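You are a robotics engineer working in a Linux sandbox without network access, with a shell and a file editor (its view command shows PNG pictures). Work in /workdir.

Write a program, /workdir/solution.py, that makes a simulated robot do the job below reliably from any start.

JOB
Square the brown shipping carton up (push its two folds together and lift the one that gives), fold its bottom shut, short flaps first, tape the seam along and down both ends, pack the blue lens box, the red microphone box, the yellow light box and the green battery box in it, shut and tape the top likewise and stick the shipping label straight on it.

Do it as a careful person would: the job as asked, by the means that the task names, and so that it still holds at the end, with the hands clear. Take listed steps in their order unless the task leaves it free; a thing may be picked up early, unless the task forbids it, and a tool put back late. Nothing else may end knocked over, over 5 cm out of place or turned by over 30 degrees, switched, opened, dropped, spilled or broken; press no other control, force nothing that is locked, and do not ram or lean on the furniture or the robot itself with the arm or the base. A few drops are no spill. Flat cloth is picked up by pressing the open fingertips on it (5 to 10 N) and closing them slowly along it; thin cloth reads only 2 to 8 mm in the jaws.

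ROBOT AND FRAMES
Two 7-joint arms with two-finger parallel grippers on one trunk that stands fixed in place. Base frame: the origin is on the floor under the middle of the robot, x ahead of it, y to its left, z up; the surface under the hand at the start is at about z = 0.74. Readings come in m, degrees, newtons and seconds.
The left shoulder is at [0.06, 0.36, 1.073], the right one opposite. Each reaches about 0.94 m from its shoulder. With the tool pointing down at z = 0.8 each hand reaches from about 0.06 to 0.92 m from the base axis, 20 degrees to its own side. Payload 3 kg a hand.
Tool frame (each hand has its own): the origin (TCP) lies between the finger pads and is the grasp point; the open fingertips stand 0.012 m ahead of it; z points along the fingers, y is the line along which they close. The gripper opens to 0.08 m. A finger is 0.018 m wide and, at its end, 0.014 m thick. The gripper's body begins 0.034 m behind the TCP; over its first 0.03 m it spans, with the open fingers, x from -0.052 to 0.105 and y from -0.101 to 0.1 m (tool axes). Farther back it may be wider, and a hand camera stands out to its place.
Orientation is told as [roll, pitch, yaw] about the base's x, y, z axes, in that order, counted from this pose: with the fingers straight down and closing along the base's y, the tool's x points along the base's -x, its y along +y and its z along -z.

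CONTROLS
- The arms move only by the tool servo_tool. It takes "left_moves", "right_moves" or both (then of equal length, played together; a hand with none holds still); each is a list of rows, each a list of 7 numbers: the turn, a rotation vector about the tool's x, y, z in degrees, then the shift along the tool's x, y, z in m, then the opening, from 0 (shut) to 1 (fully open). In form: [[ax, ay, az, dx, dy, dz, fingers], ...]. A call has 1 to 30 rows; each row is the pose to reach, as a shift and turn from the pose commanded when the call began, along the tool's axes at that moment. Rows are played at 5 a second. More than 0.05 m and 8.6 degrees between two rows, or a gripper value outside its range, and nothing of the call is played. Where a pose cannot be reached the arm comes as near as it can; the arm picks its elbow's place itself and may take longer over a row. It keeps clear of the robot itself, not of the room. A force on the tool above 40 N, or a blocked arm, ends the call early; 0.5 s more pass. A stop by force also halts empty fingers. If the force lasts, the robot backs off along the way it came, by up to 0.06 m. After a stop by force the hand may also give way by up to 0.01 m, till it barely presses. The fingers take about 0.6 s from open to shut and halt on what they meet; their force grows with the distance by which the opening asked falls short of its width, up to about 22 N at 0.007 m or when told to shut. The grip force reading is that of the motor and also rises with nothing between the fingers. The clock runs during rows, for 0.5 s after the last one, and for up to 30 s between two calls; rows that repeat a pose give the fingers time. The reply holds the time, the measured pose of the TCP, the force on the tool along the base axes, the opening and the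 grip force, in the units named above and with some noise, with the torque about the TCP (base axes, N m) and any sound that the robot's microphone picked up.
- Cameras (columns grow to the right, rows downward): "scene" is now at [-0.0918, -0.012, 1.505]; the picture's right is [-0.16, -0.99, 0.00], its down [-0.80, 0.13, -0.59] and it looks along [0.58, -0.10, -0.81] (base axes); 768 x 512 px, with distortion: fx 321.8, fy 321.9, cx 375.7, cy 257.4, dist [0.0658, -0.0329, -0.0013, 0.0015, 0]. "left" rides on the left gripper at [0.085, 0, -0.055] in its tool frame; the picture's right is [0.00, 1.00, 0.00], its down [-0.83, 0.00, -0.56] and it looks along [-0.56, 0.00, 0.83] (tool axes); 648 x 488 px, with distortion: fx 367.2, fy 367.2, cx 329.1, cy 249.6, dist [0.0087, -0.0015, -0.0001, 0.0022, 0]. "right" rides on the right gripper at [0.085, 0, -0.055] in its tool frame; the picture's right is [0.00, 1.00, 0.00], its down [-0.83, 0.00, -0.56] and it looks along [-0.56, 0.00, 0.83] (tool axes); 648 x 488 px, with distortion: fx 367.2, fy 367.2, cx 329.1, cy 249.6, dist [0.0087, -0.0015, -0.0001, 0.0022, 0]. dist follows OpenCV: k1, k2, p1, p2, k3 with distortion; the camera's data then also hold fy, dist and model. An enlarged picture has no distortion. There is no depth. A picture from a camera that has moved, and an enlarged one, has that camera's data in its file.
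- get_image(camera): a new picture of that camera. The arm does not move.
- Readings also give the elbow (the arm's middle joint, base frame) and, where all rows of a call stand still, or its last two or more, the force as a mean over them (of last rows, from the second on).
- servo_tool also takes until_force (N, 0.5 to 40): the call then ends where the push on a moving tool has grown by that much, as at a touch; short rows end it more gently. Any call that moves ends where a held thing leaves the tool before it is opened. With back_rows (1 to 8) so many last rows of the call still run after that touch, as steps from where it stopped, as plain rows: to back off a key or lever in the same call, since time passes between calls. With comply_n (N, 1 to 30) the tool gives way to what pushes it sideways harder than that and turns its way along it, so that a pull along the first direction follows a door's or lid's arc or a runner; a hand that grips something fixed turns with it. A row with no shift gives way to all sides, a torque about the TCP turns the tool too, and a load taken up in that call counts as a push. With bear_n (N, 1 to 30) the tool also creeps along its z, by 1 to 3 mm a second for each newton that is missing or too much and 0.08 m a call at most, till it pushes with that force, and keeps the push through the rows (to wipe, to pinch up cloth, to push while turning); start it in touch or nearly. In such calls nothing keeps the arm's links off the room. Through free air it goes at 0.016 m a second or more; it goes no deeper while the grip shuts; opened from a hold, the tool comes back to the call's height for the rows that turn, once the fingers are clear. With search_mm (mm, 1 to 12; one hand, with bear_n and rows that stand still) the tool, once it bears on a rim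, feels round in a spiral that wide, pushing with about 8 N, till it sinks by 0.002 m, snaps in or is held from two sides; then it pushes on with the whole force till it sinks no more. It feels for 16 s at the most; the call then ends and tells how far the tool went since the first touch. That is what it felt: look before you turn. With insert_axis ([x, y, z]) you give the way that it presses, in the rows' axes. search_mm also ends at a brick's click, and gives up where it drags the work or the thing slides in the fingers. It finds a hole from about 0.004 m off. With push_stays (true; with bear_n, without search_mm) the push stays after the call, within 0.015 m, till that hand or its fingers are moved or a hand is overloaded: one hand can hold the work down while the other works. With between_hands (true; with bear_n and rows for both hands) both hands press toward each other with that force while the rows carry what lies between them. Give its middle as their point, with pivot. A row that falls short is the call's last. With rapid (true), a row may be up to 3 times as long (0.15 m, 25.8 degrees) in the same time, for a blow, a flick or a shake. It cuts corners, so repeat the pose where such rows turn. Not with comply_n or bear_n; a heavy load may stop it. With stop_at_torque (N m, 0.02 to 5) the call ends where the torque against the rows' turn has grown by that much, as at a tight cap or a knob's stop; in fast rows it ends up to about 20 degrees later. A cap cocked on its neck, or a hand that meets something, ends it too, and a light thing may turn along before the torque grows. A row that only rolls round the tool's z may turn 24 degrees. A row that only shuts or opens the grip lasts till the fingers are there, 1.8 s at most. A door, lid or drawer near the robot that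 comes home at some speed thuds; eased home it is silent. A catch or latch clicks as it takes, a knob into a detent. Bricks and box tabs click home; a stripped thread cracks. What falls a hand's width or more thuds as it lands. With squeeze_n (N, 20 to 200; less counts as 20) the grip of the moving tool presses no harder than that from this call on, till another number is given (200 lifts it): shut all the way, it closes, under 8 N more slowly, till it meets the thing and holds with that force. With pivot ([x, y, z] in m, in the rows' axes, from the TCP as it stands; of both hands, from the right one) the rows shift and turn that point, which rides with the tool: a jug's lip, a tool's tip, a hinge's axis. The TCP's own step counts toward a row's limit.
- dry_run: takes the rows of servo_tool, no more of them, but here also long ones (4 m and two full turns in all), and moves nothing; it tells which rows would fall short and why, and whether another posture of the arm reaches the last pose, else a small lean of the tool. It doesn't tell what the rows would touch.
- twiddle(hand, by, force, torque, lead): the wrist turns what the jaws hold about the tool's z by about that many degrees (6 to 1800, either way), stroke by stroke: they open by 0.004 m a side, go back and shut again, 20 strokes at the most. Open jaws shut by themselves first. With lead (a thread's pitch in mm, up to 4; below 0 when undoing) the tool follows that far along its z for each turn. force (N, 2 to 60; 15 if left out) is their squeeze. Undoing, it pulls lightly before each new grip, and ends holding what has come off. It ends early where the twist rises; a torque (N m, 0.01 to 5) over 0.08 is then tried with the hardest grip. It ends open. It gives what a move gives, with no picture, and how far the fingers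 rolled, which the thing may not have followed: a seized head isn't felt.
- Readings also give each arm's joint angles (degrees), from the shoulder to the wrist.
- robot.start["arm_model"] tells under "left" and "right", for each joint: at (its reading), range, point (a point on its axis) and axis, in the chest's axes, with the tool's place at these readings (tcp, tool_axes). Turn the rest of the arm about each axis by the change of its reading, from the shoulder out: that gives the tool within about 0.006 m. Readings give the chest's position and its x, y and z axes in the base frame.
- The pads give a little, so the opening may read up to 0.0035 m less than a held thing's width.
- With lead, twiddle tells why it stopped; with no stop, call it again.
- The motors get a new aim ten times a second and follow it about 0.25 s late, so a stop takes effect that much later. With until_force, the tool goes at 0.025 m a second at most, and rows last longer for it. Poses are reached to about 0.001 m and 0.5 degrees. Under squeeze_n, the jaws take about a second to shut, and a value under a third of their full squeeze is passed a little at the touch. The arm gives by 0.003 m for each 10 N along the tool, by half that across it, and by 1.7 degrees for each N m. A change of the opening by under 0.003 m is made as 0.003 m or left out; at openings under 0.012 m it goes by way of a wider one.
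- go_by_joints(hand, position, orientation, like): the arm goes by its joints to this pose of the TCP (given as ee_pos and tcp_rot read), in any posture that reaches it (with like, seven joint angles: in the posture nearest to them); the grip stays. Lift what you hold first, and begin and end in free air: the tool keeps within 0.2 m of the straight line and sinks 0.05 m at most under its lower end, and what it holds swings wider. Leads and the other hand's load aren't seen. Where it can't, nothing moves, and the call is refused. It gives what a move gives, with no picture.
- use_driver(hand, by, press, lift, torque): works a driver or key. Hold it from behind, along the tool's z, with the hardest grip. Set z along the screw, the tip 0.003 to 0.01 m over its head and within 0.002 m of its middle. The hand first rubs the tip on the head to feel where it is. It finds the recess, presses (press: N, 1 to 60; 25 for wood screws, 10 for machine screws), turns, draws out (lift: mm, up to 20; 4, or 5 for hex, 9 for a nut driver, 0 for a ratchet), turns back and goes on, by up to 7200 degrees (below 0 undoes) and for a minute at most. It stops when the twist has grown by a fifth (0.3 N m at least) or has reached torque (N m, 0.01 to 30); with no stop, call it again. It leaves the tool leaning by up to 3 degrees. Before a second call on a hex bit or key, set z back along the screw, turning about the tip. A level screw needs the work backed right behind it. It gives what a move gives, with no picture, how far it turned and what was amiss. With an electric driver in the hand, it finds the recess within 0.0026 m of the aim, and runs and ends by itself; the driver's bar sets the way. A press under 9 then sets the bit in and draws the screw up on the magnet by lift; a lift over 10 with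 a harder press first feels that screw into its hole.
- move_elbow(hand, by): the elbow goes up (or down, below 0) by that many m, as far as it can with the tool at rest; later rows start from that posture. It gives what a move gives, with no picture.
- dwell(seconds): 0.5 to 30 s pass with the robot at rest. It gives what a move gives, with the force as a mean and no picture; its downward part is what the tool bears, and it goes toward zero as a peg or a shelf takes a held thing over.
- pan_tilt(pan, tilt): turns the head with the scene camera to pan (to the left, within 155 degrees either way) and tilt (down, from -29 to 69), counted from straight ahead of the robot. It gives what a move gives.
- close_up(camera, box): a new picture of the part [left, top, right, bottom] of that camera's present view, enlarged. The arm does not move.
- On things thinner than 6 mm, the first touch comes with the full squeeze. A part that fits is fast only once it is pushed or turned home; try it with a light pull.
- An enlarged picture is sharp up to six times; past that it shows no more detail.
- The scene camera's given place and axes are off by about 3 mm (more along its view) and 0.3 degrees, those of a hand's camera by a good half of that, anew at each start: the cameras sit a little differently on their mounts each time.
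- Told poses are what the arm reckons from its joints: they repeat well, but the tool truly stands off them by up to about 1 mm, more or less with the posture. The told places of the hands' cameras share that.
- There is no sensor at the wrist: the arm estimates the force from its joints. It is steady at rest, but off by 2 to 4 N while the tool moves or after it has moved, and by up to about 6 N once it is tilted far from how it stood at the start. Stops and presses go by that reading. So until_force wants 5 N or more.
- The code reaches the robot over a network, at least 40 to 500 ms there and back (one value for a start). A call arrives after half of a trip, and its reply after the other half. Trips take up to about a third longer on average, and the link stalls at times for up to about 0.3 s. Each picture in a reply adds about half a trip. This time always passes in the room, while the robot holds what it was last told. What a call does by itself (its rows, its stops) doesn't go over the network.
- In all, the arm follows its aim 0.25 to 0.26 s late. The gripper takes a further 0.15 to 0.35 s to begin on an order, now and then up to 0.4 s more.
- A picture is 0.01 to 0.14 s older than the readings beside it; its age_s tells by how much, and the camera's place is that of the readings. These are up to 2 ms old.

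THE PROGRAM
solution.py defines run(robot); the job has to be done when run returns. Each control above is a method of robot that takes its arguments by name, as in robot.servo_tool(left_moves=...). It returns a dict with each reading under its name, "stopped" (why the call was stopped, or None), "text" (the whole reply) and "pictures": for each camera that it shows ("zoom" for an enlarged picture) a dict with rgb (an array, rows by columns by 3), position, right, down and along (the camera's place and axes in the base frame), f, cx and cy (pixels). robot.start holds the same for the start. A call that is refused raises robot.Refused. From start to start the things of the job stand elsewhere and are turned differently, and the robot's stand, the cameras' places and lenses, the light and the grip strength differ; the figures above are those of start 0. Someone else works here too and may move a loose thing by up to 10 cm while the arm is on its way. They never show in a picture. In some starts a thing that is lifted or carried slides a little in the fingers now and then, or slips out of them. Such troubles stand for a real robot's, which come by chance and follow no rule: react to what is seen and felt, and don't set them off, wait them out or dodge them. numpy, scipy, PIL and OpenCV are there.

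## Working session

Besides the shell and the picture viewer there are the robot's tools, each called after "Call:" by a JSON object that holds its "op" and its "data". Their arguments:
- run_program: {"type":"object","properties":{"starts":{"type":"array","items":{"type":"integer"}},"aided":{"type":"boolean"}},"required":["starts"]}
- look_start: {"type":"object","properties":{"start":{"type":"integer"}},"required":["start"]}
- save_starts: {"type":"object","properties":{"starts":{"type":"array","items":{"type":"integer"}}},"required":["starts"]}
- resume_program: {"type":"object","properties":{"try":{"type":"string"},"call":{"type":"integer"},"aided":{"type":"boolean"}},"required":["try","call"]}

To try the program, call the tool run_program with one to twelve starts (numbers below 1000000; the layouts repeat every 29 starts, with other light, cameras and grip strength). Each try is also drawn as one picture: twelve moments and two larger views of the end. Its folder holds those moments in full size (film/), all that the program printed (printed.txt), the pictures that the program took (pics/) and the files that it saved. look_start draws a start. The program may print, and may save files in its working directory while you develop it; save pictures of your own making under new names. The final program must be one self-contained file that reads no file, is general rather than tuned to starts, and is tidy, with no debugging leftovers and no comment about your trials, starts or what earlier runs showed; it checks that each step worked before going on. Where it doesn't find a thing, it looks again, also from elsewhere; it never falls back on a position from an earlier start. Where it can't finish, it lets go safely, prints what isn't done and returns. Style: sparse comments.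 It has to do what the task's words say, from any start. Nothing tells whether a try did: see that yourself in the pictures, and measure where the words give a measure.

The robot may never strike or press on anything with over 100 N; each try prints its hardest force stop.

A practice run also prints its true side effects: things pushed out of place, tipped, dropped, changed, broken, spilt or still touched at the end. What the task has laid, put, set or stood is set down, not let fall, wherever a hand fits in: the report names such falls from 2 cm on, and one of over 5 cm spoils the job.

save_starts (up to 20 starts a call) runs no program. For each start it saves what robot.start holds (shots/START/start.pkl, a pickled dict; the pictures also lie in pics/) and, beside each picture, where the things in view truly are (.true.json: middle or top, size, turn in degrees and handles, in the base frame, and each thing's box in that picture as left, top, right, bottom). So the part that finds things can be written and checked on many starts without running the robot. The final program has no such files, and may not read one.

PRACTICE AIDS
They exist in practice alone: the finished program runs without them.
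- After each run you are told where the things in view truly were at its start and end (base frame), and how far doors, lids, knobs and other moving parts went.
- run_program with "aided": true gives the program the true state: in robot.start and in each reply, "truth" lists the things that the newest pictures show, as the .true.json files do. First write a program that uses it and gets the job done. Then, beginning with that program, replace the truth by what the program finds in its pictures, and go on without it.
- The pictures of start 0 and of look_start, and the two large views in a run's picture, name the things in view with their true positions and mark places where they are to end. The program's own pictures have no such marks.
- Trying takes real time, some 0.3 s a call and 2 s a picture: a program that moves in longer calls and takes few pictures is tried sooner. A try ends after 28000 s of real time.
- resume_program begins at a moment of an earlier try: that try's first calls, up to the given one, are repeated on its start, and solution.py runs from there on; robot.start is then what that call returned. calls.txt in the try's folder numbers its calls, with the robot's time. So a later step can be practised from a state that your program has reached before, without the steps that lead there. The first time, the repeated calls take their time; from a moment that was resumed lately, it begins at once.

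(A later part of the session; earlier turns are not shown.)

```bash
cd /workdir && wc -l src/* && cat b.sh lg.sh
```

```text
  229 src/a_rig.py
   31 src/b_view.py
  383 src/d_job.py
   98 src/x_dbg.py
  741 total
#!/bin/bash
# b.sh [extra files]: development build
cd /workdir; cat src/a_rig.py src/b_view.py $(ls src/c_*.py 2>/dev/null) src/d_job.py src/x_dbg.py "$@" > solution.py && python3 -m py_compile solution.py
#!/bin/bash
# lg.sh run from to
awk -v a=${2:-0} -v b=${3:-9999} '/^#/{n=substr($1,2)+0} n>=a&&n<=b' runs/$1/log.txt | grep -v "${Q:-^   q}" | grep -v ' 0s \|> taken\|times; it has\|^carton\|^flat' | sed 's/ w80//g; s/ [bflr]bf=90//g; s/ lw=8[89]//' | cut -c1-${4:-200}
```

```bash
cd /workdir && cat src/a_rig.py src/b_view.py
```

```text
"""Set up, tape, pack, tape and label a shipping carton with two arms."""
import math
from dataclasses import dataclass, replace

import cv2
import numpy as np
from scipy.optimize import least_squares
from scipy.spatial.transform import Rotation

UP = np.array([0.0, 0.0, 1.0])
DOWN_POSE = np.diag([-1.0, 1.0, -1.0])
TIP = 0.012

TABLE = 0.74
LENGTH, WIDTH, WALL, FLAP, CARD = 0.22, 0.16, 0.101, 0.08, 0.004
HIGH_RIM = TABLE + FLAP + WALL + 0.001  # upside down, standing on its top flaps
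LOW_RIM = TABLE + WALL + CARD / 2
GUN_HEIGHT, GUN_HANDLE = 0.779, 0.022
GUN_ROLLER = (0.176, -0.0318)  # ahead of and beside the grasp point
LABEL_SIZE, LABEL_HEIGHT = (0.114, 0.076), 0.825
TRAY_FLOOR = 0.744


class Failed(Exception):
    pass


def vec(*a):
    return np.array(a, float)


def unit(v):
    return np.asarray(v, float) / np.linalg.norm(v)


def sin(deg):
    return math.sin(math.radians(deg))


def cos(deg):
    return math.cos(math.radians(deg))


def heading(deg):
    return vec(cos(deg), sin(deg), 0.0)


def wrapped(deg, period=360.0):
    return (deg + period / 2) % period - period / 2


def level(p, z):
    return vec(p[0], p[1], z)


def turn(axis, deg):
    return Rotation.from_rotvec(unit(axis) * math.radians(deg)).as_matrix()


def rotvec(R):
    return np.degrees(Rotation.from_matrix(R).as_rotvec())


def axes(z, y):
    return np.column_stack([np.cross(y, z), y, z])


def leaning(out, tilt, camera=None):
    """A downward hand whose wrist leans toward out; its camera is on that side unless told."""
    camera = out if camera is None else camera
    return turn(np.cross(UP, out), tilt) @ axes(-UP, np.cross(camera, UP))


def raised(poses, dz):
    return {a: (p[0] + dz * UP,) + tuple(p[1:]) for a, p in poses.items()}


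@dataclass
class Spot:
    """Where a thing is and which way it is turned."""
    at: np.ndarray
    yaw: float

    @property
    def ahead(self):
        return heading(self.yaw)

    @property
    def left(self):
        return heading(self.yaw + 90)

    def apart(self, other):
        return float(np.linalg.norm((self.at - other.at)[:2]))

    def toward(self, other, part):
        return replace(self, at=self.at + (other.at - self.at) * part, yaw=self.yaw + (other.yaw - self.yaw) * part)


@dataclass
class Box(Spot):
    """The standing carton: the middle of its upper rim, its seam heading away from the robot.

    flaps: how far the left, right, far and near flap are folded inward.
    """
    flaps: tuple = (0.0, 0.0, 0.0, 0.0)
    shear: float = 0.0


@dataclass
class Item:
    """One of the goods, and the pose of the hand that sets it down in the carton."""
    name: str
    colour: str
    size: tuple
    by_ends: bool
    place: tuple
    lean: float
    tip: float = 0.0

    @property
    def grip(self):
        return self.size[0 if self.by_ends else 1]


# The hand fits only along the carton's middle, so the first box is tipped toward one end
# and the last two are laid on the second.
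ITEMS = (Item("blue lens box", "blue", (0.058, 0.058, 0.044), False, (-0.040, 0.012, 0.061), 25, 35),
         Item("red microphone box", "red", (0.100, 0.044, 0.032), False, (0.004, 0.006, 0.042), 22),
         Item("yellow light box", "yellow", (0.085, 0.052, 0.030), False, (0.002, -0.028, 0.072), 0),
         Item("green battery box", "green", (0.066, 0.044, 0.028), True, (0.000, 0.041, 0.070), 28))


class Arm:
    """An arm's readings (at, rot, force, width) and its commanded pose (p, R, g)."""

    def __init__(self, name, side):
        self.name, self.side = name, side

    def read(self, reply):
        self.at = np.array(reply[self.name + "_ee_pos"], float)
        self.rot = Rotation.from_euler("xyz", reply[self.name + "_tcp_rot"], degrees=True).as_matrix() @ DOWN_POSE
        self.force = np.array(reply[self.name + "_wrist_force"], float)
        self.width = float(reply[self.name + "_gripper_width"])

    def sync(self):
        self.p, self.R = self.at.copy(), self.rot.copy()


class Rig:
    """Both arms, moved through waypoints in the base frame."""

    def __init__(self, robot):
        self.robot = robot
        self.left, self.right = self.arms = Arm("left", 1), Arm("right", -1)
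        self.heard = []
        self.take(robot.start)
        for arm in self.arms:
            arm.sync()
            arm.g = min(1.0, arm.width / 0.08)

    def take(self, reply):
        if "left_ee_pos" in reply:
            for arm in self.arms:
                arm.read(reply)
        return reply

    def move(self, paths, speed=0.2, spin=40.0, hold=0, may_stop=False, **options):
        """Play waypoints (place, axes, opening; None keeps) for one or both arms."""
        now = {arm: (arm.p, arm.R, arm.g) for arm in paths}
        rows = []
        for i in range(max(map(len, paths.values()))):
            goal, steps = {}, 1
            for arm, path in paths.items():
                point = (tuple(path[i] if i < len(path) else ()) + (None,) * 3)[:3]
                p, R, _ = goal[arm] = tuple(old if new is None else new for new, old in zip(point, now[arm]))
                seconds = max(np.linalg.norm(p - now[arm][0]) / speed, np.linalg.norm(rotvec(R @ now[arm][1].T)) / spin)
                steps = max(steps, math.ceil(5 * seconds - 1e-6))
            rows += [{arm: self.between(now[arm], goal[arm], k / steps) for arm in paths} for k in range(1, steps + 1)]
            now = goal
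        rows += [now] * hold
        size = math.ceil(len(rows) / math.ceil(len(rows) / 30))
        for first in range(0, len(rows), size):
            why = self.play(rows[first:first + size], options)
            if why and not may_stop:
                raise Failed(why)
            if why:
                return why
        return None

    @staticmethod
    def between(a, b, part):
        spin = Rotation.from_matrix(b[1] @ a[1].T).as_rotvec()
        return a[0] + (b[0] - a[0]) * part, Rotation.from_rotvec(spin * part).as_matrix() @ a[1], b[2]

    def play(self, rows, options):
        moves = {}
        for arm in rows[0]:
            moves[arm.name + "_moves"] = [[round(float(v), 5) for v in (*rotvec(arm.R.T @ R), *(arm.R.T @ (p - arm.p)), g)]
                                          for p, R, g in (row[arm] for row in rows)]
        reply = self.take(self.robot.servo_tool(**moves, **options))
        self.heard += [line for line in reply["text"].split("\n") if line.startswith("heard")]
        why = reply["stopped"]
        for arm, pose in rows[-1].items():
            arm.p, arm.R, arm.g = pose
            short = arm.name + " hand out of reach" in reply["text"]
            if reply["stopped"] or short:
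                arm.sync()
                why = why or "the %s hand could not reach its goal" % arm.name
        return why

    def both(self, *poses, **options):
        return self.move({arm: [pose[arm] for pose in poses] for arm in poses[0]}, **options)

    def go(self, arm, *path, **options):
        return self.move({arm: list(path)}, **options)

    def grip(self, arm, opening):
        self.go(arm, (None, None, min(1.0, opening / 0.08)), hold=4)

    def hears(self, sound):
        return any(sound in line for line in self.heard)

    def picture(self, camera, frame=None):
        if frame is None:
            return View(self.take(self.robot.get_image(camera=camera))["pictures"][camera])
        frame = [int(round(v)) for v in frame]
        return View(self.take(self.robot.close_up(camera=camera, box=frame))["pictures"]["zoom"])


class View:
    """A picture with its camera."""

    def __init__(self, picture):
        self.rgb = np.ascontiguousarray(picture["rgb"][..., :3])
        self.size = vec(*self.rgb.shape[1::-1])
        self.at = np.array(picture["position"], float)
        u, _, vt = np.linalg.svd(np.column_stack([picture["right"], picture["down"], picture["along"]]))
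        self.R = u @ vt
        self.f = vec(picture["f"], picture.get("fy") or picture["f"])
        self.centre = vec(picture["cx"], picture["cy"])
        self.dist = np.zeros(5) if picture.get("dist") is None else np.array(picture["dist"], float)

    def pixels(self, points):
        c = (np.asarray(points, float) - self.at) @ self.R
        depth = np.maximum(c[..., 2], 1e-6)
        x, y = np.clip(c[..., 0] / depth, -1.6, 1.6), np.clip(c[..., 1] / depth, -1.6, 1.6)
        k1, k2, p1, p2, k3 = self.dist
        r2 = x * x + y * y
        k = 1 + r2 * (k1 + r2 * (k2 + r2 * k3))
        u = x * k + 2 * p1 * x * y + p2 * (r2 + 2 * x * x)
        v = y * k + p1 * (r2 + 2 * y * y) + 2 * p2 * x * y
        return np.stack([u, v], -1) * self.f + self.centre

    def frame(self, point, radius):
        """The part of the picture round a point, for a close-up."""
        half = self.size * min(0.5, radius * self.f[1] / np.linalg.norm(point - self.at) / self.size[1])
        middle = np.clip(self.pixels(point), half, self.size - half)
        return [*(middle - half), *(middle + half)]
```

```bash
cd /workdir && cat src/d_job.py
```

```text
def diagonal(angle):
    """The distance between the two folds of the carton when it is opened by this angle."""
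    return math.sqrt(LENGTH ** 2 + WIDTH ** 2 + 2 * LENGTH * WIDTH * cos(angle)) + CARD * sin(angle / 2)


def on_flap(box, out, long, angle, reach, lean, inside=False):
    """Open fingertips side by side on a flap that is folded inward by angle, reach from its crease."""
    crease = box.at + out * ((WIDTH if long else LENGTH) + CARD) / 2 - (0 if long else CARD) * UP
    along, face = UP * cos(angle) - out * sin(angle), out * cos(angle) + UP * sin(angle)
    R = leaning(out, lean)
    return crease + reach * along + (-TIP if inside else TIP) * face - 0.005 * R[:, 2], R, 1.0


def pressing(point, R, opening=1.0):
    return point - TIP * R[:, 2], R, opening


def gun_pose(box, back, height, handle):
    """The hand that holds the gun's roller back from the carton's middle, above its top, the handle raised so far."""
    travel = -box.ahead
    along, across = travel * cos(handle) + UP * sin(handle), UP * cos(handle) - travel * sin(handle)
    roller = box.at + back * travel + (height + 0.003) * UP
    return roller + along * GUN_ROLLER[0] - across * GUN_ROLLER[1], axes(np.cross(along, across), across)


class Job:
    def __init__(self, robot):
        self.rig = Rig(robot)
        self.eyes = Eyes(self.rig)
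        self.arms = self.left, self.right = self.rig.arms

    def above(self, spot, z, lean=20, span=0.19):
        """Both hands over a spot, their cameras looking in from either side."""
        return {a: (level(spot.at, z) + a.side * span * spot.left, leaning(a.side * spot.left, lean), 1.0) for a in self.arms}

    def look(self, box):
        self.rig.both(self.above(box, box.at[2] + 0.19), hold=1)
        self.box = self.eyes.carton(box)
        return self.box

    def survey(self):
        self.rig.both({a: (level(a.p, max(a.p[2], 1.1)),) for a in self.arms}, self.above(Spot(vec(0.45, 0, 0), 0), 1.15, 10, 0.4), hold=1)
        self.label, self.gun, self.flat, self.goods = self.eyes.survey()
        self.bench = Spot(level(self.label.at, TABLE) + 0.41 * self.label.left, self.label.yaw)
        self.backstop = self.eyes.backstop(self.bench)

    def on_bench(self, x, z):
        return level(self.bench.at + self.bench.ahead * (x - self.bench.at[0]) / self.bench.ahead[0], z)

    def work_place(self, rim):
        """Where the right arm can draw the gun along the seam, clear of what stands behind."""
        at = self.on_bench(min(0.57, self.backstop - 0.24, self.bench.at[0] - 0.03), rim)
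        at[1] = max(at[1], (0.05 if rim == HIGH_RIM else 0.035) - 0.55 * (at[0] - 0.38))
        return Spot(at, 0.0)

    # Squaring up

    def slide_flat(self, flat, goal):
        def press(spot):
            return {a: (spot.at + a.side * 0.115 * spot.left + depth * UP, leaning(a.side * spot.left, 0), 1.0)
                    for a, depth in ((self.left, 0.0185), (self.right, 0.0225))}

        self.rig.both(raised(press(flat), 0.03))
        self.rig.both(press(flat), speed=0.05, hold=1)
        self.rig.both(*[press(flat.toward(goal, k / 3)) for k in (1, 2, 3)], speed=0.08, spin=15, hold=1)
        self.rig.both(raised(press(goal), 0.03), speed=0.1)

    def by_folds(self, spot, angle, push, heights, tilts, roll=0):
        """The fingertips in the carton's two folds."""
        span = math.sqrt(diagonal(angle) ** 2 - (heights[0] - heights[1]) ** 2)
        folds = [level(spot.at, TABLE + h) + a.side * span / 2 * spot.left for a, h in zip(self.arms, heights)]
        poses = {}
        for arm, fold, other, tilt in zip(self.arms, folds, folds[::-1], tilts):
            R = turn(spot.left, roll) @ leaning(arm.side * spot.left, tilt)
            poses[arm] = (fold + push * unit(other - fold) - R @ vec(-0.009, 0, TIP), R, 0.6)
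        return poses

    def square_up(self):
        rig = self.rig
        goal = Spot(self.bench.at - 0.15 * self.bench.ahead + 0.005 * self.bench.left, self.bench.yaw)
        for _ in range(4):
            rig.both(self.above(self.flat, 0.98, 10), hold=1)
            flat = self.flat = self.eyes.flat(self.flat)
            if abs((flat.at - goal.at) @ goal.left) < 0.008 and flat.apart(goal) < 0.02 and abs(flat.yaw - goal.yaw) < 4:
                break
            self.slide_flat(flat, goal)
            self.flat = goal
        low, upright = (0.0015, 0.007), (0, -8)
        beside = self.by_folds(flat, 0, -0.008, low, upright)
        rig.both(raised(beside, 0.03))
        rig.both(beside, speed=0.06)
        rig.both(self.by_folds(flat, 0, 0.0125, low, upright), speed=0.03, hold=1)
        rig.both(self.by_folds(flat, 0, 0.0125, (0.0215, low[1]), upright), speed=0.01)
        rig.both(self.by_folds(flat, 10, 0.010, (0.04, low[1]), upright), self.by_folds(flat, 15, 0.007, (0.06, low[1]), upright), speed=0.03)
        rig.both(self.by_folds(flat, 20, 0.005, (0.09, 0.03), (0, 0)), self.by_folds(flat, 30, 0.003, (0.13, 0.12), (10, 10)), speed=0.08, spin=20, hold=1)
        self.stand_up(flat)

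    def stand_up(self, flat):
        """Turn the opened carton bottom up in the air, fold it past square so that it springs back square, set it down."""
        def held(spot, angle, height=0.2, tilt=85, roll=90, push=0.003):
            return self.by_folds(spot, angle, push, (height, height), (tilt, tilt), roll)

        rig = self.rig
        x = min(0.56, self.bench.at[0] - 0.05, self.backstop - 0.18)
        middle = Spot(self.on_bench(min(x, self.bench.at[0] - 0.07), TABLE), flat.yaw)
        place = Spot(self.on_bench(x, TABLE), -27.0)
        rig.both(held(flat.toward(middle, 0.5), 40, 0.17, 20, 0), held(middle, 45, tilt=45, roll=0), speed=0.08, spin=20)
        rig.both(*[held(middle, 45, tilt=tilt, roll=0) for tilt in (65, 85)], speed=0.05, spin=20)
        rig.both(*[held(middle, 50, roll=roll) for roll in (30, 60, 90)], speed=0.05, spin=30)
        rig.both(*[held(middle.toward(place, max(0, angle - 80) / 60), angle, 0.2 - 0.04 * (angle - 50) / 90, push=0.002)
                   for angle in range(65, 141, 15)], speed=0.05, spin=20, hold=2)
        rig.both(held(place, 128, 0.15), held(place, 118, 0.133), speed=0.04, hold=1)
        rig.both(*[held(place, angle, 0.133, push=0.002) for angle in (100, 85, 68)], speed=0.05, hold=1)
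        rig.both(held(place, 60, 0.2), held(place, 50, 0.36))
        self.look(Box(level(place.at, HIGH_RIM), place.yaw + 54))

    # Folding

    def fold_bottom(self):
        rig, box = self.rig, self.box
        ends = {self.left: box.ahead, self.right: -box.ahead}

        def short(angle, reach, lean):
            poses = {}
            for arm, out in ends.items():
                R = leaning(out, lean, arm.side * box.left)
                along, face = UP * cos(angle) - out * sin(angle), out * cos(angle) + UP * sin(angle)
                finger = R @ vec(0, -0.047 * np.sign(R[:, 1] @ out), 0.005)
                poses[arm] = (box.at + out * LENGTH / 2 + reach * along + TIP * face - finger, R, 1.0)
            return poses

        def creased(gap):
            return {a: (box.at + out * (LENGTH / 2 + 0.04 - gap) - 0.022 * UP, leaning(out, 0, a.side * box.left), 1.0)
                    for a, out in ends.items()}

        rig.both(raised(short(-15, 0.06, 0), 0.1), short(-15, 0.06, 0))
        way = [short(*a) for a in ((10, 0.06, 0), (30, 0.06, 10), (45, 0.058, 20), (60, 0.052, 28), (75, 0.045, 28), (90, 0.04, 28),
                                   (105, 0.039, 28), (120, 0.038, 28), (140, 0.035, 20), (155, 0.032, 8))]
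        rig.both(*way, creased(0.012), speed=0.05, spin=25)
        rig.both(creased(0.001), speed=0.02, hold=2)
        rig.both(*way[:3:-1], speed=0.08)
        rig.both(raised(way[4], 0.1), raised(short(0, 0.06, 0), 0.1))
        box = self.look(replace(box, flaps=(0, 0, 95, 95), shear=0))
        rig.both(raised(self.long_flaps(box, -20, 0.06, 15), 0.05), self.long_flaps(box, -20, 0.06, 15))
        rig.both(*[self.long_flaps(box, angle, 0.055, 20 + angle / 5) for angle in (0, 15, 30, 45, 60, 75, 88)], speed=0.05, hold=2)
        self.leave_flaps(box)

    def long_flaps(self, box, angle, reach, lean, inside=False):
        return {a: on_flap(box, a.side * box.left, True, angle, reach, lean, inside) for a in self.arms}

    def leave_flaps(self, box):
        self.rig.both(self.long_flaps(box, 60, 0.06, 35), self.long_flaps(box, 25, 0.07, 30), speed=0.12)
        self.look(replace(box, flaps=(45, 45, 88, 88)))

    def spread_flaps(self):
        rig, box = self.rig, self.box
        inside = [self.long_flaps(box, angle, 0.06, 20, True) for angle in (8, -10, -30, -50, -70, -85)]
        rig.both(raised(inside[0], 0.08))
        rig.both(inside[0], speed=0.1)
        rig.both(*inside[1:], speed=0.06, hold=1)
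        rig.both(inside[3], self.long_flaps(box, -20, 0.075, 20, True), raised(self.long_flaps(box, -20, 0.075, 20, True), 0.05), speed=0.15)
        self.look(replace(box, flaps=(-42, -42, 0, 0)))

    def fold_top(self):
        rig, box, left, right = self.rig, self.box, self.left, self.right

        def short(angle, reach):
            return {a: on_flap(box, -a.side * box.ahead, False, angle, reach, max(0, angle / 5)) for a in self.arms}

        def long(arm, angle, reach=0.058, lean=45):
            return on_flap(box, arm.side * box.left, True, angle, reach, lean)

        def fold_long(arm):
            p, R, g = long(arm, -55, 0.062, 50)
            rig.go(arm, (p + 0.03 * arm.side * box.left + 0.09 * UP, R, g), (p + 0.03 * arm.side * box.left + 0.02 * UP,), (p,), speed=0.15)
            rig.go(arm, *[long(arm, angle) for angle in (-35, -15, 0, 20, 40, 55)], speed=0.06, hold=1)

        halfway = self.above(Spot(box.at, box.yaw + 45), box.at[2] + 0.19, 5, 0.16)
        rig.both(halfway, raised(short(-10, 0.06), 0.08))
        rig.both(short(-10, 0.06), speed=0.1)
        way = [short(*a) for a in ((10, 0.055), (30, 0.055), (50, 0.055), (70, 0.052), (90, 0.045), (103, 0.04), (112, 0.036))]
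        rig.both(*way, speed=0.06, hold=1)
        rig.both(way[4], way[3], short(45, 0.06), raised(short(30, 0.06), 0.08), speed=0.15)
        hold = pressing(box.at + 0.04 * box.left - 0.006 * UP, leaning(box.left, 8))
        rig.both(halfway, {left: (hold[0] + 0.1 * UP, hold[1]), right: self.above(box, box.at[2] + 0.16, 30)[right]})
        rig.go(left, hold, speed=0.05, hold=2)
        fold_long(right)
        rig.go(left, (hold[0] + 0.09 * UP + 0.02 * box.left,), speed=0.12)
        fold_long(left)
        rig.both(*[self.long_flaps(box, angle, 0.055, 40) for angle in (72, 89)], speed=0.06, hold=2)
        self.leave_flaps(box)

    # Carrying

    def clasp(self, spot, z, push, tilt, roll=0):
        """The open fingertips of both hands on the long walls."""
        poses = {}
        for arm in self.arms:
            out, Q = arm.side * spot.left, turn(spot.left, roll)
            R, flat = Q @ leaning(out, tilt), Q @ leaning(out, 90)
            edge = vec(0.009 if tilt > 90 else -0.009, 0, 0)
            wall = level(spot.at, z) + out * (WIDTH / 2 + CARD - push)
            poses[arm] = (wall + flat @ edge - R @ (edge + vec(0, 0, TIP)), R, 1.0)
        return poses

    def take_by_walls(self, box):
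        z = box.at[2] - 0.054
        self.rig.both(raised(self.clasp(box, z, -0.04, 50), 0.12), self.clasp(box, z, -0.03, 50))
        self.rig.both(self.clasp(box, z, -0.008, 50), speed=0.08)
        self.rig.both(self.clasp(box, z, 0.005, 50), speed=0.02, hold=2)
        return z

    def carry_to(self, place):
        rig, box = self.rig, self.box
        z = self.take_by_walls(box)
        rig.both(*[self.clasp(box.toward(place, k / 4), z + 0.015, 0.005, 50) for k in range(5)], speed=0.07, spin=15)
        rig.both(self.clasp(place, z, 0.005, 50), speed=0.03, hold=1)
        rig.both(self.clasp(place, z, -0.01, 50), speed=0.04)
        rig.both(self.clasp(place, z + 0.02, -0.04, 50), self.clasp(place, z + 0.16, -0.06, 45))
        self.look(replace(box, at=place.at, yaw=place.yaw))

    def turn_over(self):
        rig, box, place = self.rig, self.box, self.work_place(LOW_RIM)
        z = TABLE + HIGH_RIM + 0.003 - self.take_by_walls(box)
        rig.both(self.clasp(box, 0.94, 0.005, 50), speed=0.08)
        rig.both(*[self.clasp(box, 0.94, 0.005, tilt) for tilt in (60, 70, 80, 90)], spin=25)
        rig.both(*[self.clasp(box, 0.94, 0.005, 90, roll) for roll in range(30, 181, 30)], spin=30)
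        rig.both(self.clasp(box, 0.94, 0.005, 100, 180), self.clasp(place, 0.94, 0.005, 115, 180), speed=0.08, spin=25)
        rig.both(self.clasp(place, z + 0.02, 0.005, 115, 180), speed=0.08)
        rig.both(self.clasp(place, z - 0.001, 0.005, 115, 180), speed=0.03, hold=2)
        rig.both(self.clasp(place, z, -0.01, 115, 180), self.clasp(place, z + 0.05, -0.04, 115, 180), speed=0.08)
        rig.both(self.clasp(place, 1.02, -0.1, 115, 180), {a: (None, leaning(a.side * place.left, 40, -place.ahead)) for a in self.arms})
        self.look(Box(place.at, place.yaw))

    # Taping

    def gun_grasp(self, lift=0.0):
        return self.gun.at + lift * UP, leaning(-self.gun.ahead, 0)

    def take_gun(self):
        rig, arm = self.rig, self.right
        rig.go(arm, (level(self.gun.at, arm.p[2]), self.gun_grasp()[1], 0.6), self.gun_grasp(0.15), hold=1)
        self.gun = self.eyes.gun(self.gun)
        rig.go(arm, self.gun_grasp(0.05))
        rig.go(arm, self.gun_grasp(), speed=0.08, hold=1)
        rig.grip(arm, 0.0)
        rig.go(arm, self.gun_grasp(0.03), speed=0.05)
        rig.go(arm, self.gun_grasp(0.3), speed=0.15)

    def return_gun(self):
        rig, arm = self.rig, self.right
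        rig.go(arm, self.gun_grasp(0.33), self.gun_grasp(0.03), speed=0.15, spin=30)
        rig.go(arm, self.gun_grasp(), speed=0.04, hold=1)
        rig.grip(arm, 0.048)
        rig.go(arm, self.gun_grasp(0.25))

    def tape(self):
        rig, left, right = self.rig, self.left, self.right
        self.take_gun()
        box = self.box
        top, end = box.at + 0.003 * UP, LENGTH / 2

        def roll(*points, **options):
            rig.go(right, *[gun_pose(box, *point) for point in points], hold=1, **options)

        across = pressing(top - 0.06 * box.ahead - 0.005 * UP, leaning(-box.ahead, 20), 0.85)
        beside = pressing(top + 0.062 * box.left - 0.002 * UP, leaning(box.left, 35))
        p, R = gun_pose(box, -end - 0.027, 0.1, 107)
        rig.move({right: [(p - 0.12 * box.left, R), (p,)], left: [(across[0] + 0.16 * UP + 0.15 * box.left,) + across[1:], ()]}, speed=0.15, spin=30)
        rig.go(left, (across[0] + 0.13 * UP,), (across[0] + 0.07 * UP,))
        rig.go(left, across, speed=0.05, hold=2)
        rig.heard.clear()
        roll((-end - 0.027, -0.047, 107), speed=0.08)
        roll((-end - 0.010, -0.047, 107), speed=0.02)
        roll((-end - 0.010, -0.005, 107), *[(-end - 0.012 * cos(a), 0.012 * sin(a) - 0.002, 107 - a / 11) for a in (20, 45, 70, 90)], speed=0.03)
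        roll((-0.04, 0.008, 90), speed=0.04, spin=15)
        rig.go(left, (across[0] + 0.065 * UP,), (beside[0] + 0.08 * (UP + box.left) - 0.06 * box.ahead,),
               (beside[0] + 0.04 * UP + 0.02 * box.left,) + beside[1:])
        rig.go(left, beside, speed=0.05, hold=2)
        roll((0.05, 0.007, 68), (end - 0.005, 0.007, 48), speed=0.05, spin=15)
        roll(*[(end + 0.012 * sin(a), 0.012 * cos(a) - 0.004, 47 - a / 7.5) for a in (0, 25, 50, 75, 90)], (end + 0.010, -0.052, 35), speed=0.03)
        for handle in (50, 56):
            roll((end - 0.003 + 0.0255 * sin(handle) - 0.0113 * cos(handle), -0.052, handle), speed=0.03, spin=15)
            if rig.hears("snap"):
                break
        roll((end + 0.03, -0.05, handle), (end + 0.025, 0.06, 65), speed=0.08)
        rig.go(left, (left.p + 0.05 * UP,), self.above(box, box.at[2] + 0.19)[left])
        self.return_gun()
        self.look(replace(box, flaps=(90, 90, 90, 90)))

    def tape_bottom(self):
        self.carry_to(self.work_place(HIGH_RIM))
        self.tape()

    # Packing

    def pack(self):
        self.spread_flaps()
        for item in ITEMS:
            self.put_in(item, self.take_item(item))
        self.look(self.box)

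    def take_item(self, item):
        rig, arm = self.rig, self.left

        def grasp(spot, lift):
            camera = spot.left if item.by_ends else -spot.ahead
            return spot.at + (item.size[2] / 2 + lift) * UP, leaning(-camera, item.lean, camera), min(1.0, (item.grip + 0.02) / 0.08)

        spot = self.goods[item.name]
        rig.go(arm, grasp(spot, 0.22), grasp(spot, 0.12), hold=1)
        spot = self.goods[item.name] = self.eyes.item(item, spot)
        rig.go(arm, grasp(spot, 0.04))
        rig.go(arm, grasp(spot, 0.0), speed=0.08, hold=1)
        rig.grip(arm, 0.0)
        rig.go(arm, grasp(spot, 0.2)[:1], speed=0.15)
        return arm.width

    def put_in(self, item, width):
        rig, arm, box = self.rig, self.left, self.box
        ahead, left, height = item.place
        upright = leaning(-box.left, item.lean, box.left)
        over = box.at + left * box.left
        goal = level(over + ahead * box.ahead, TABLE + height)
        if not item.tip:
            over = over + ahead * box.ahead
        rig.go(arm, (over + 0.14 * UP, upright), hold=1)
        rig.go(arm, (over + 0.01 * UP,), speed=0.08)
        rig.go(arm, (goal, turn(box.left, item.tip) @ upright), speed=0.04, spin=15, hold=2)
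        rig.grip(arm, width + 0.012)
        rig.go(arm, (goal + 0.02 * UP,), (over + 0.02 * UP, upright), (over + 0.14 * UP,), speed=0.08, spin=25)

    # Labelling

    def stick_label(self):
        rig, arm, box = self.rig, self.right, self.box

        def pinching(spot):
            R = leaning(-spot.ahead, 42, -spot.left)
            return turn(R[:, 1] * np.sign(R[2, 1]), -30) @ R

        rig.go(arm, (level(self.label.at - 0.03 * self.label.ahead, 1.0), leaning(-self.label.left, 0), 0.625), hold=1)
        label = self.label = self.eyes.label(self.label)
        edge = label.at - LABEL_SIZE[0] / 2 * label.ahead
        rig.go(arm, (edge - 0.02 * label.ahead + 0.12 * UP, pinching(label)), (edge - 0.03 * label.ahead + 0.015 * UP,))
        rig.go(arm, (edge + 0.014 * label.ahead + 0.015 * UP,), speed=0.06, hold=1)
        rig.go(arm, (edge + 0.017 * label.ahead + 0.024 * UP, None, 0.0), speed=0.015, hold=4)
        rig.go(arm, (edge + 0.03 * label.ahead + 0.06 * UP,), (edge + 0.04 * label.ahead + 0.16 * UP,), speed=0.05, hold=2)
        middle = box.at + 0.002 * UP - 0.04 * box.left
        far = middle + LABEL_SIZE[0] / 2 * box.ahead

        def lay(back, height):
            return far - back * box.ahead + height * UP, pinching(box)

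        rig.go(arm, lay(0.069, 0.15), lay(0.069, 0.12), speed=0.12, hold=4)
        rig.go(arm, lay(0.069, 0.088), lay(0.085, 0.058), lay(0.092, 0.04), speed=0.03, hold=2)
        rig.grip(arm, 0.012)
        rig.go(arm, lay(0.125, 0.03), lay(0.15, 0.05), speed=0.025)
        R = leaning(-box.left, 0)
        rig.go(arm, lay(0.15, 0.1), (middle + 0.1 * UP, R, 1.0))
        for opening in (1.0, 0.52, 0.0):
            rig.go(arm, pressing(middle + 0.015 * UP, R, opening), speed=0.1, hold=2)
            rig.go(arm, pressing(middle - 0.003 * UP, R, opening), (None,), pressing(middle + 0.015 * UP, R, opening), speed=0.03)
        rig.go(arm, (middle + 0.12 * UP,))
        self.look(box)

    def steps(self):
        return (("finding the things", self.survey), ("squaring the carton up", self.square_up),
                ("folding the bottom shut", self.fold_bottom), ("taping the bottom", self.tape_bottom),
                ("turning the carton over", self.turn_over), ("packing the goods", self.pack),
                ("folding the top shut", self.fold_top), ("taping the top", self.tape),
                ("sticking the label on", self.stick_label))


def run(robot):
    steps = Job(robot).steps()
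    for i, (_, step) in enumerate(steps):
        try:
            step()
        except Failed as why:
            print("Stopped: %s. Not done: %s." % (why, ", ".join(name for name, _ in steps[i:])))
            return
    print("The carton is packed, taped and labelled.")
```

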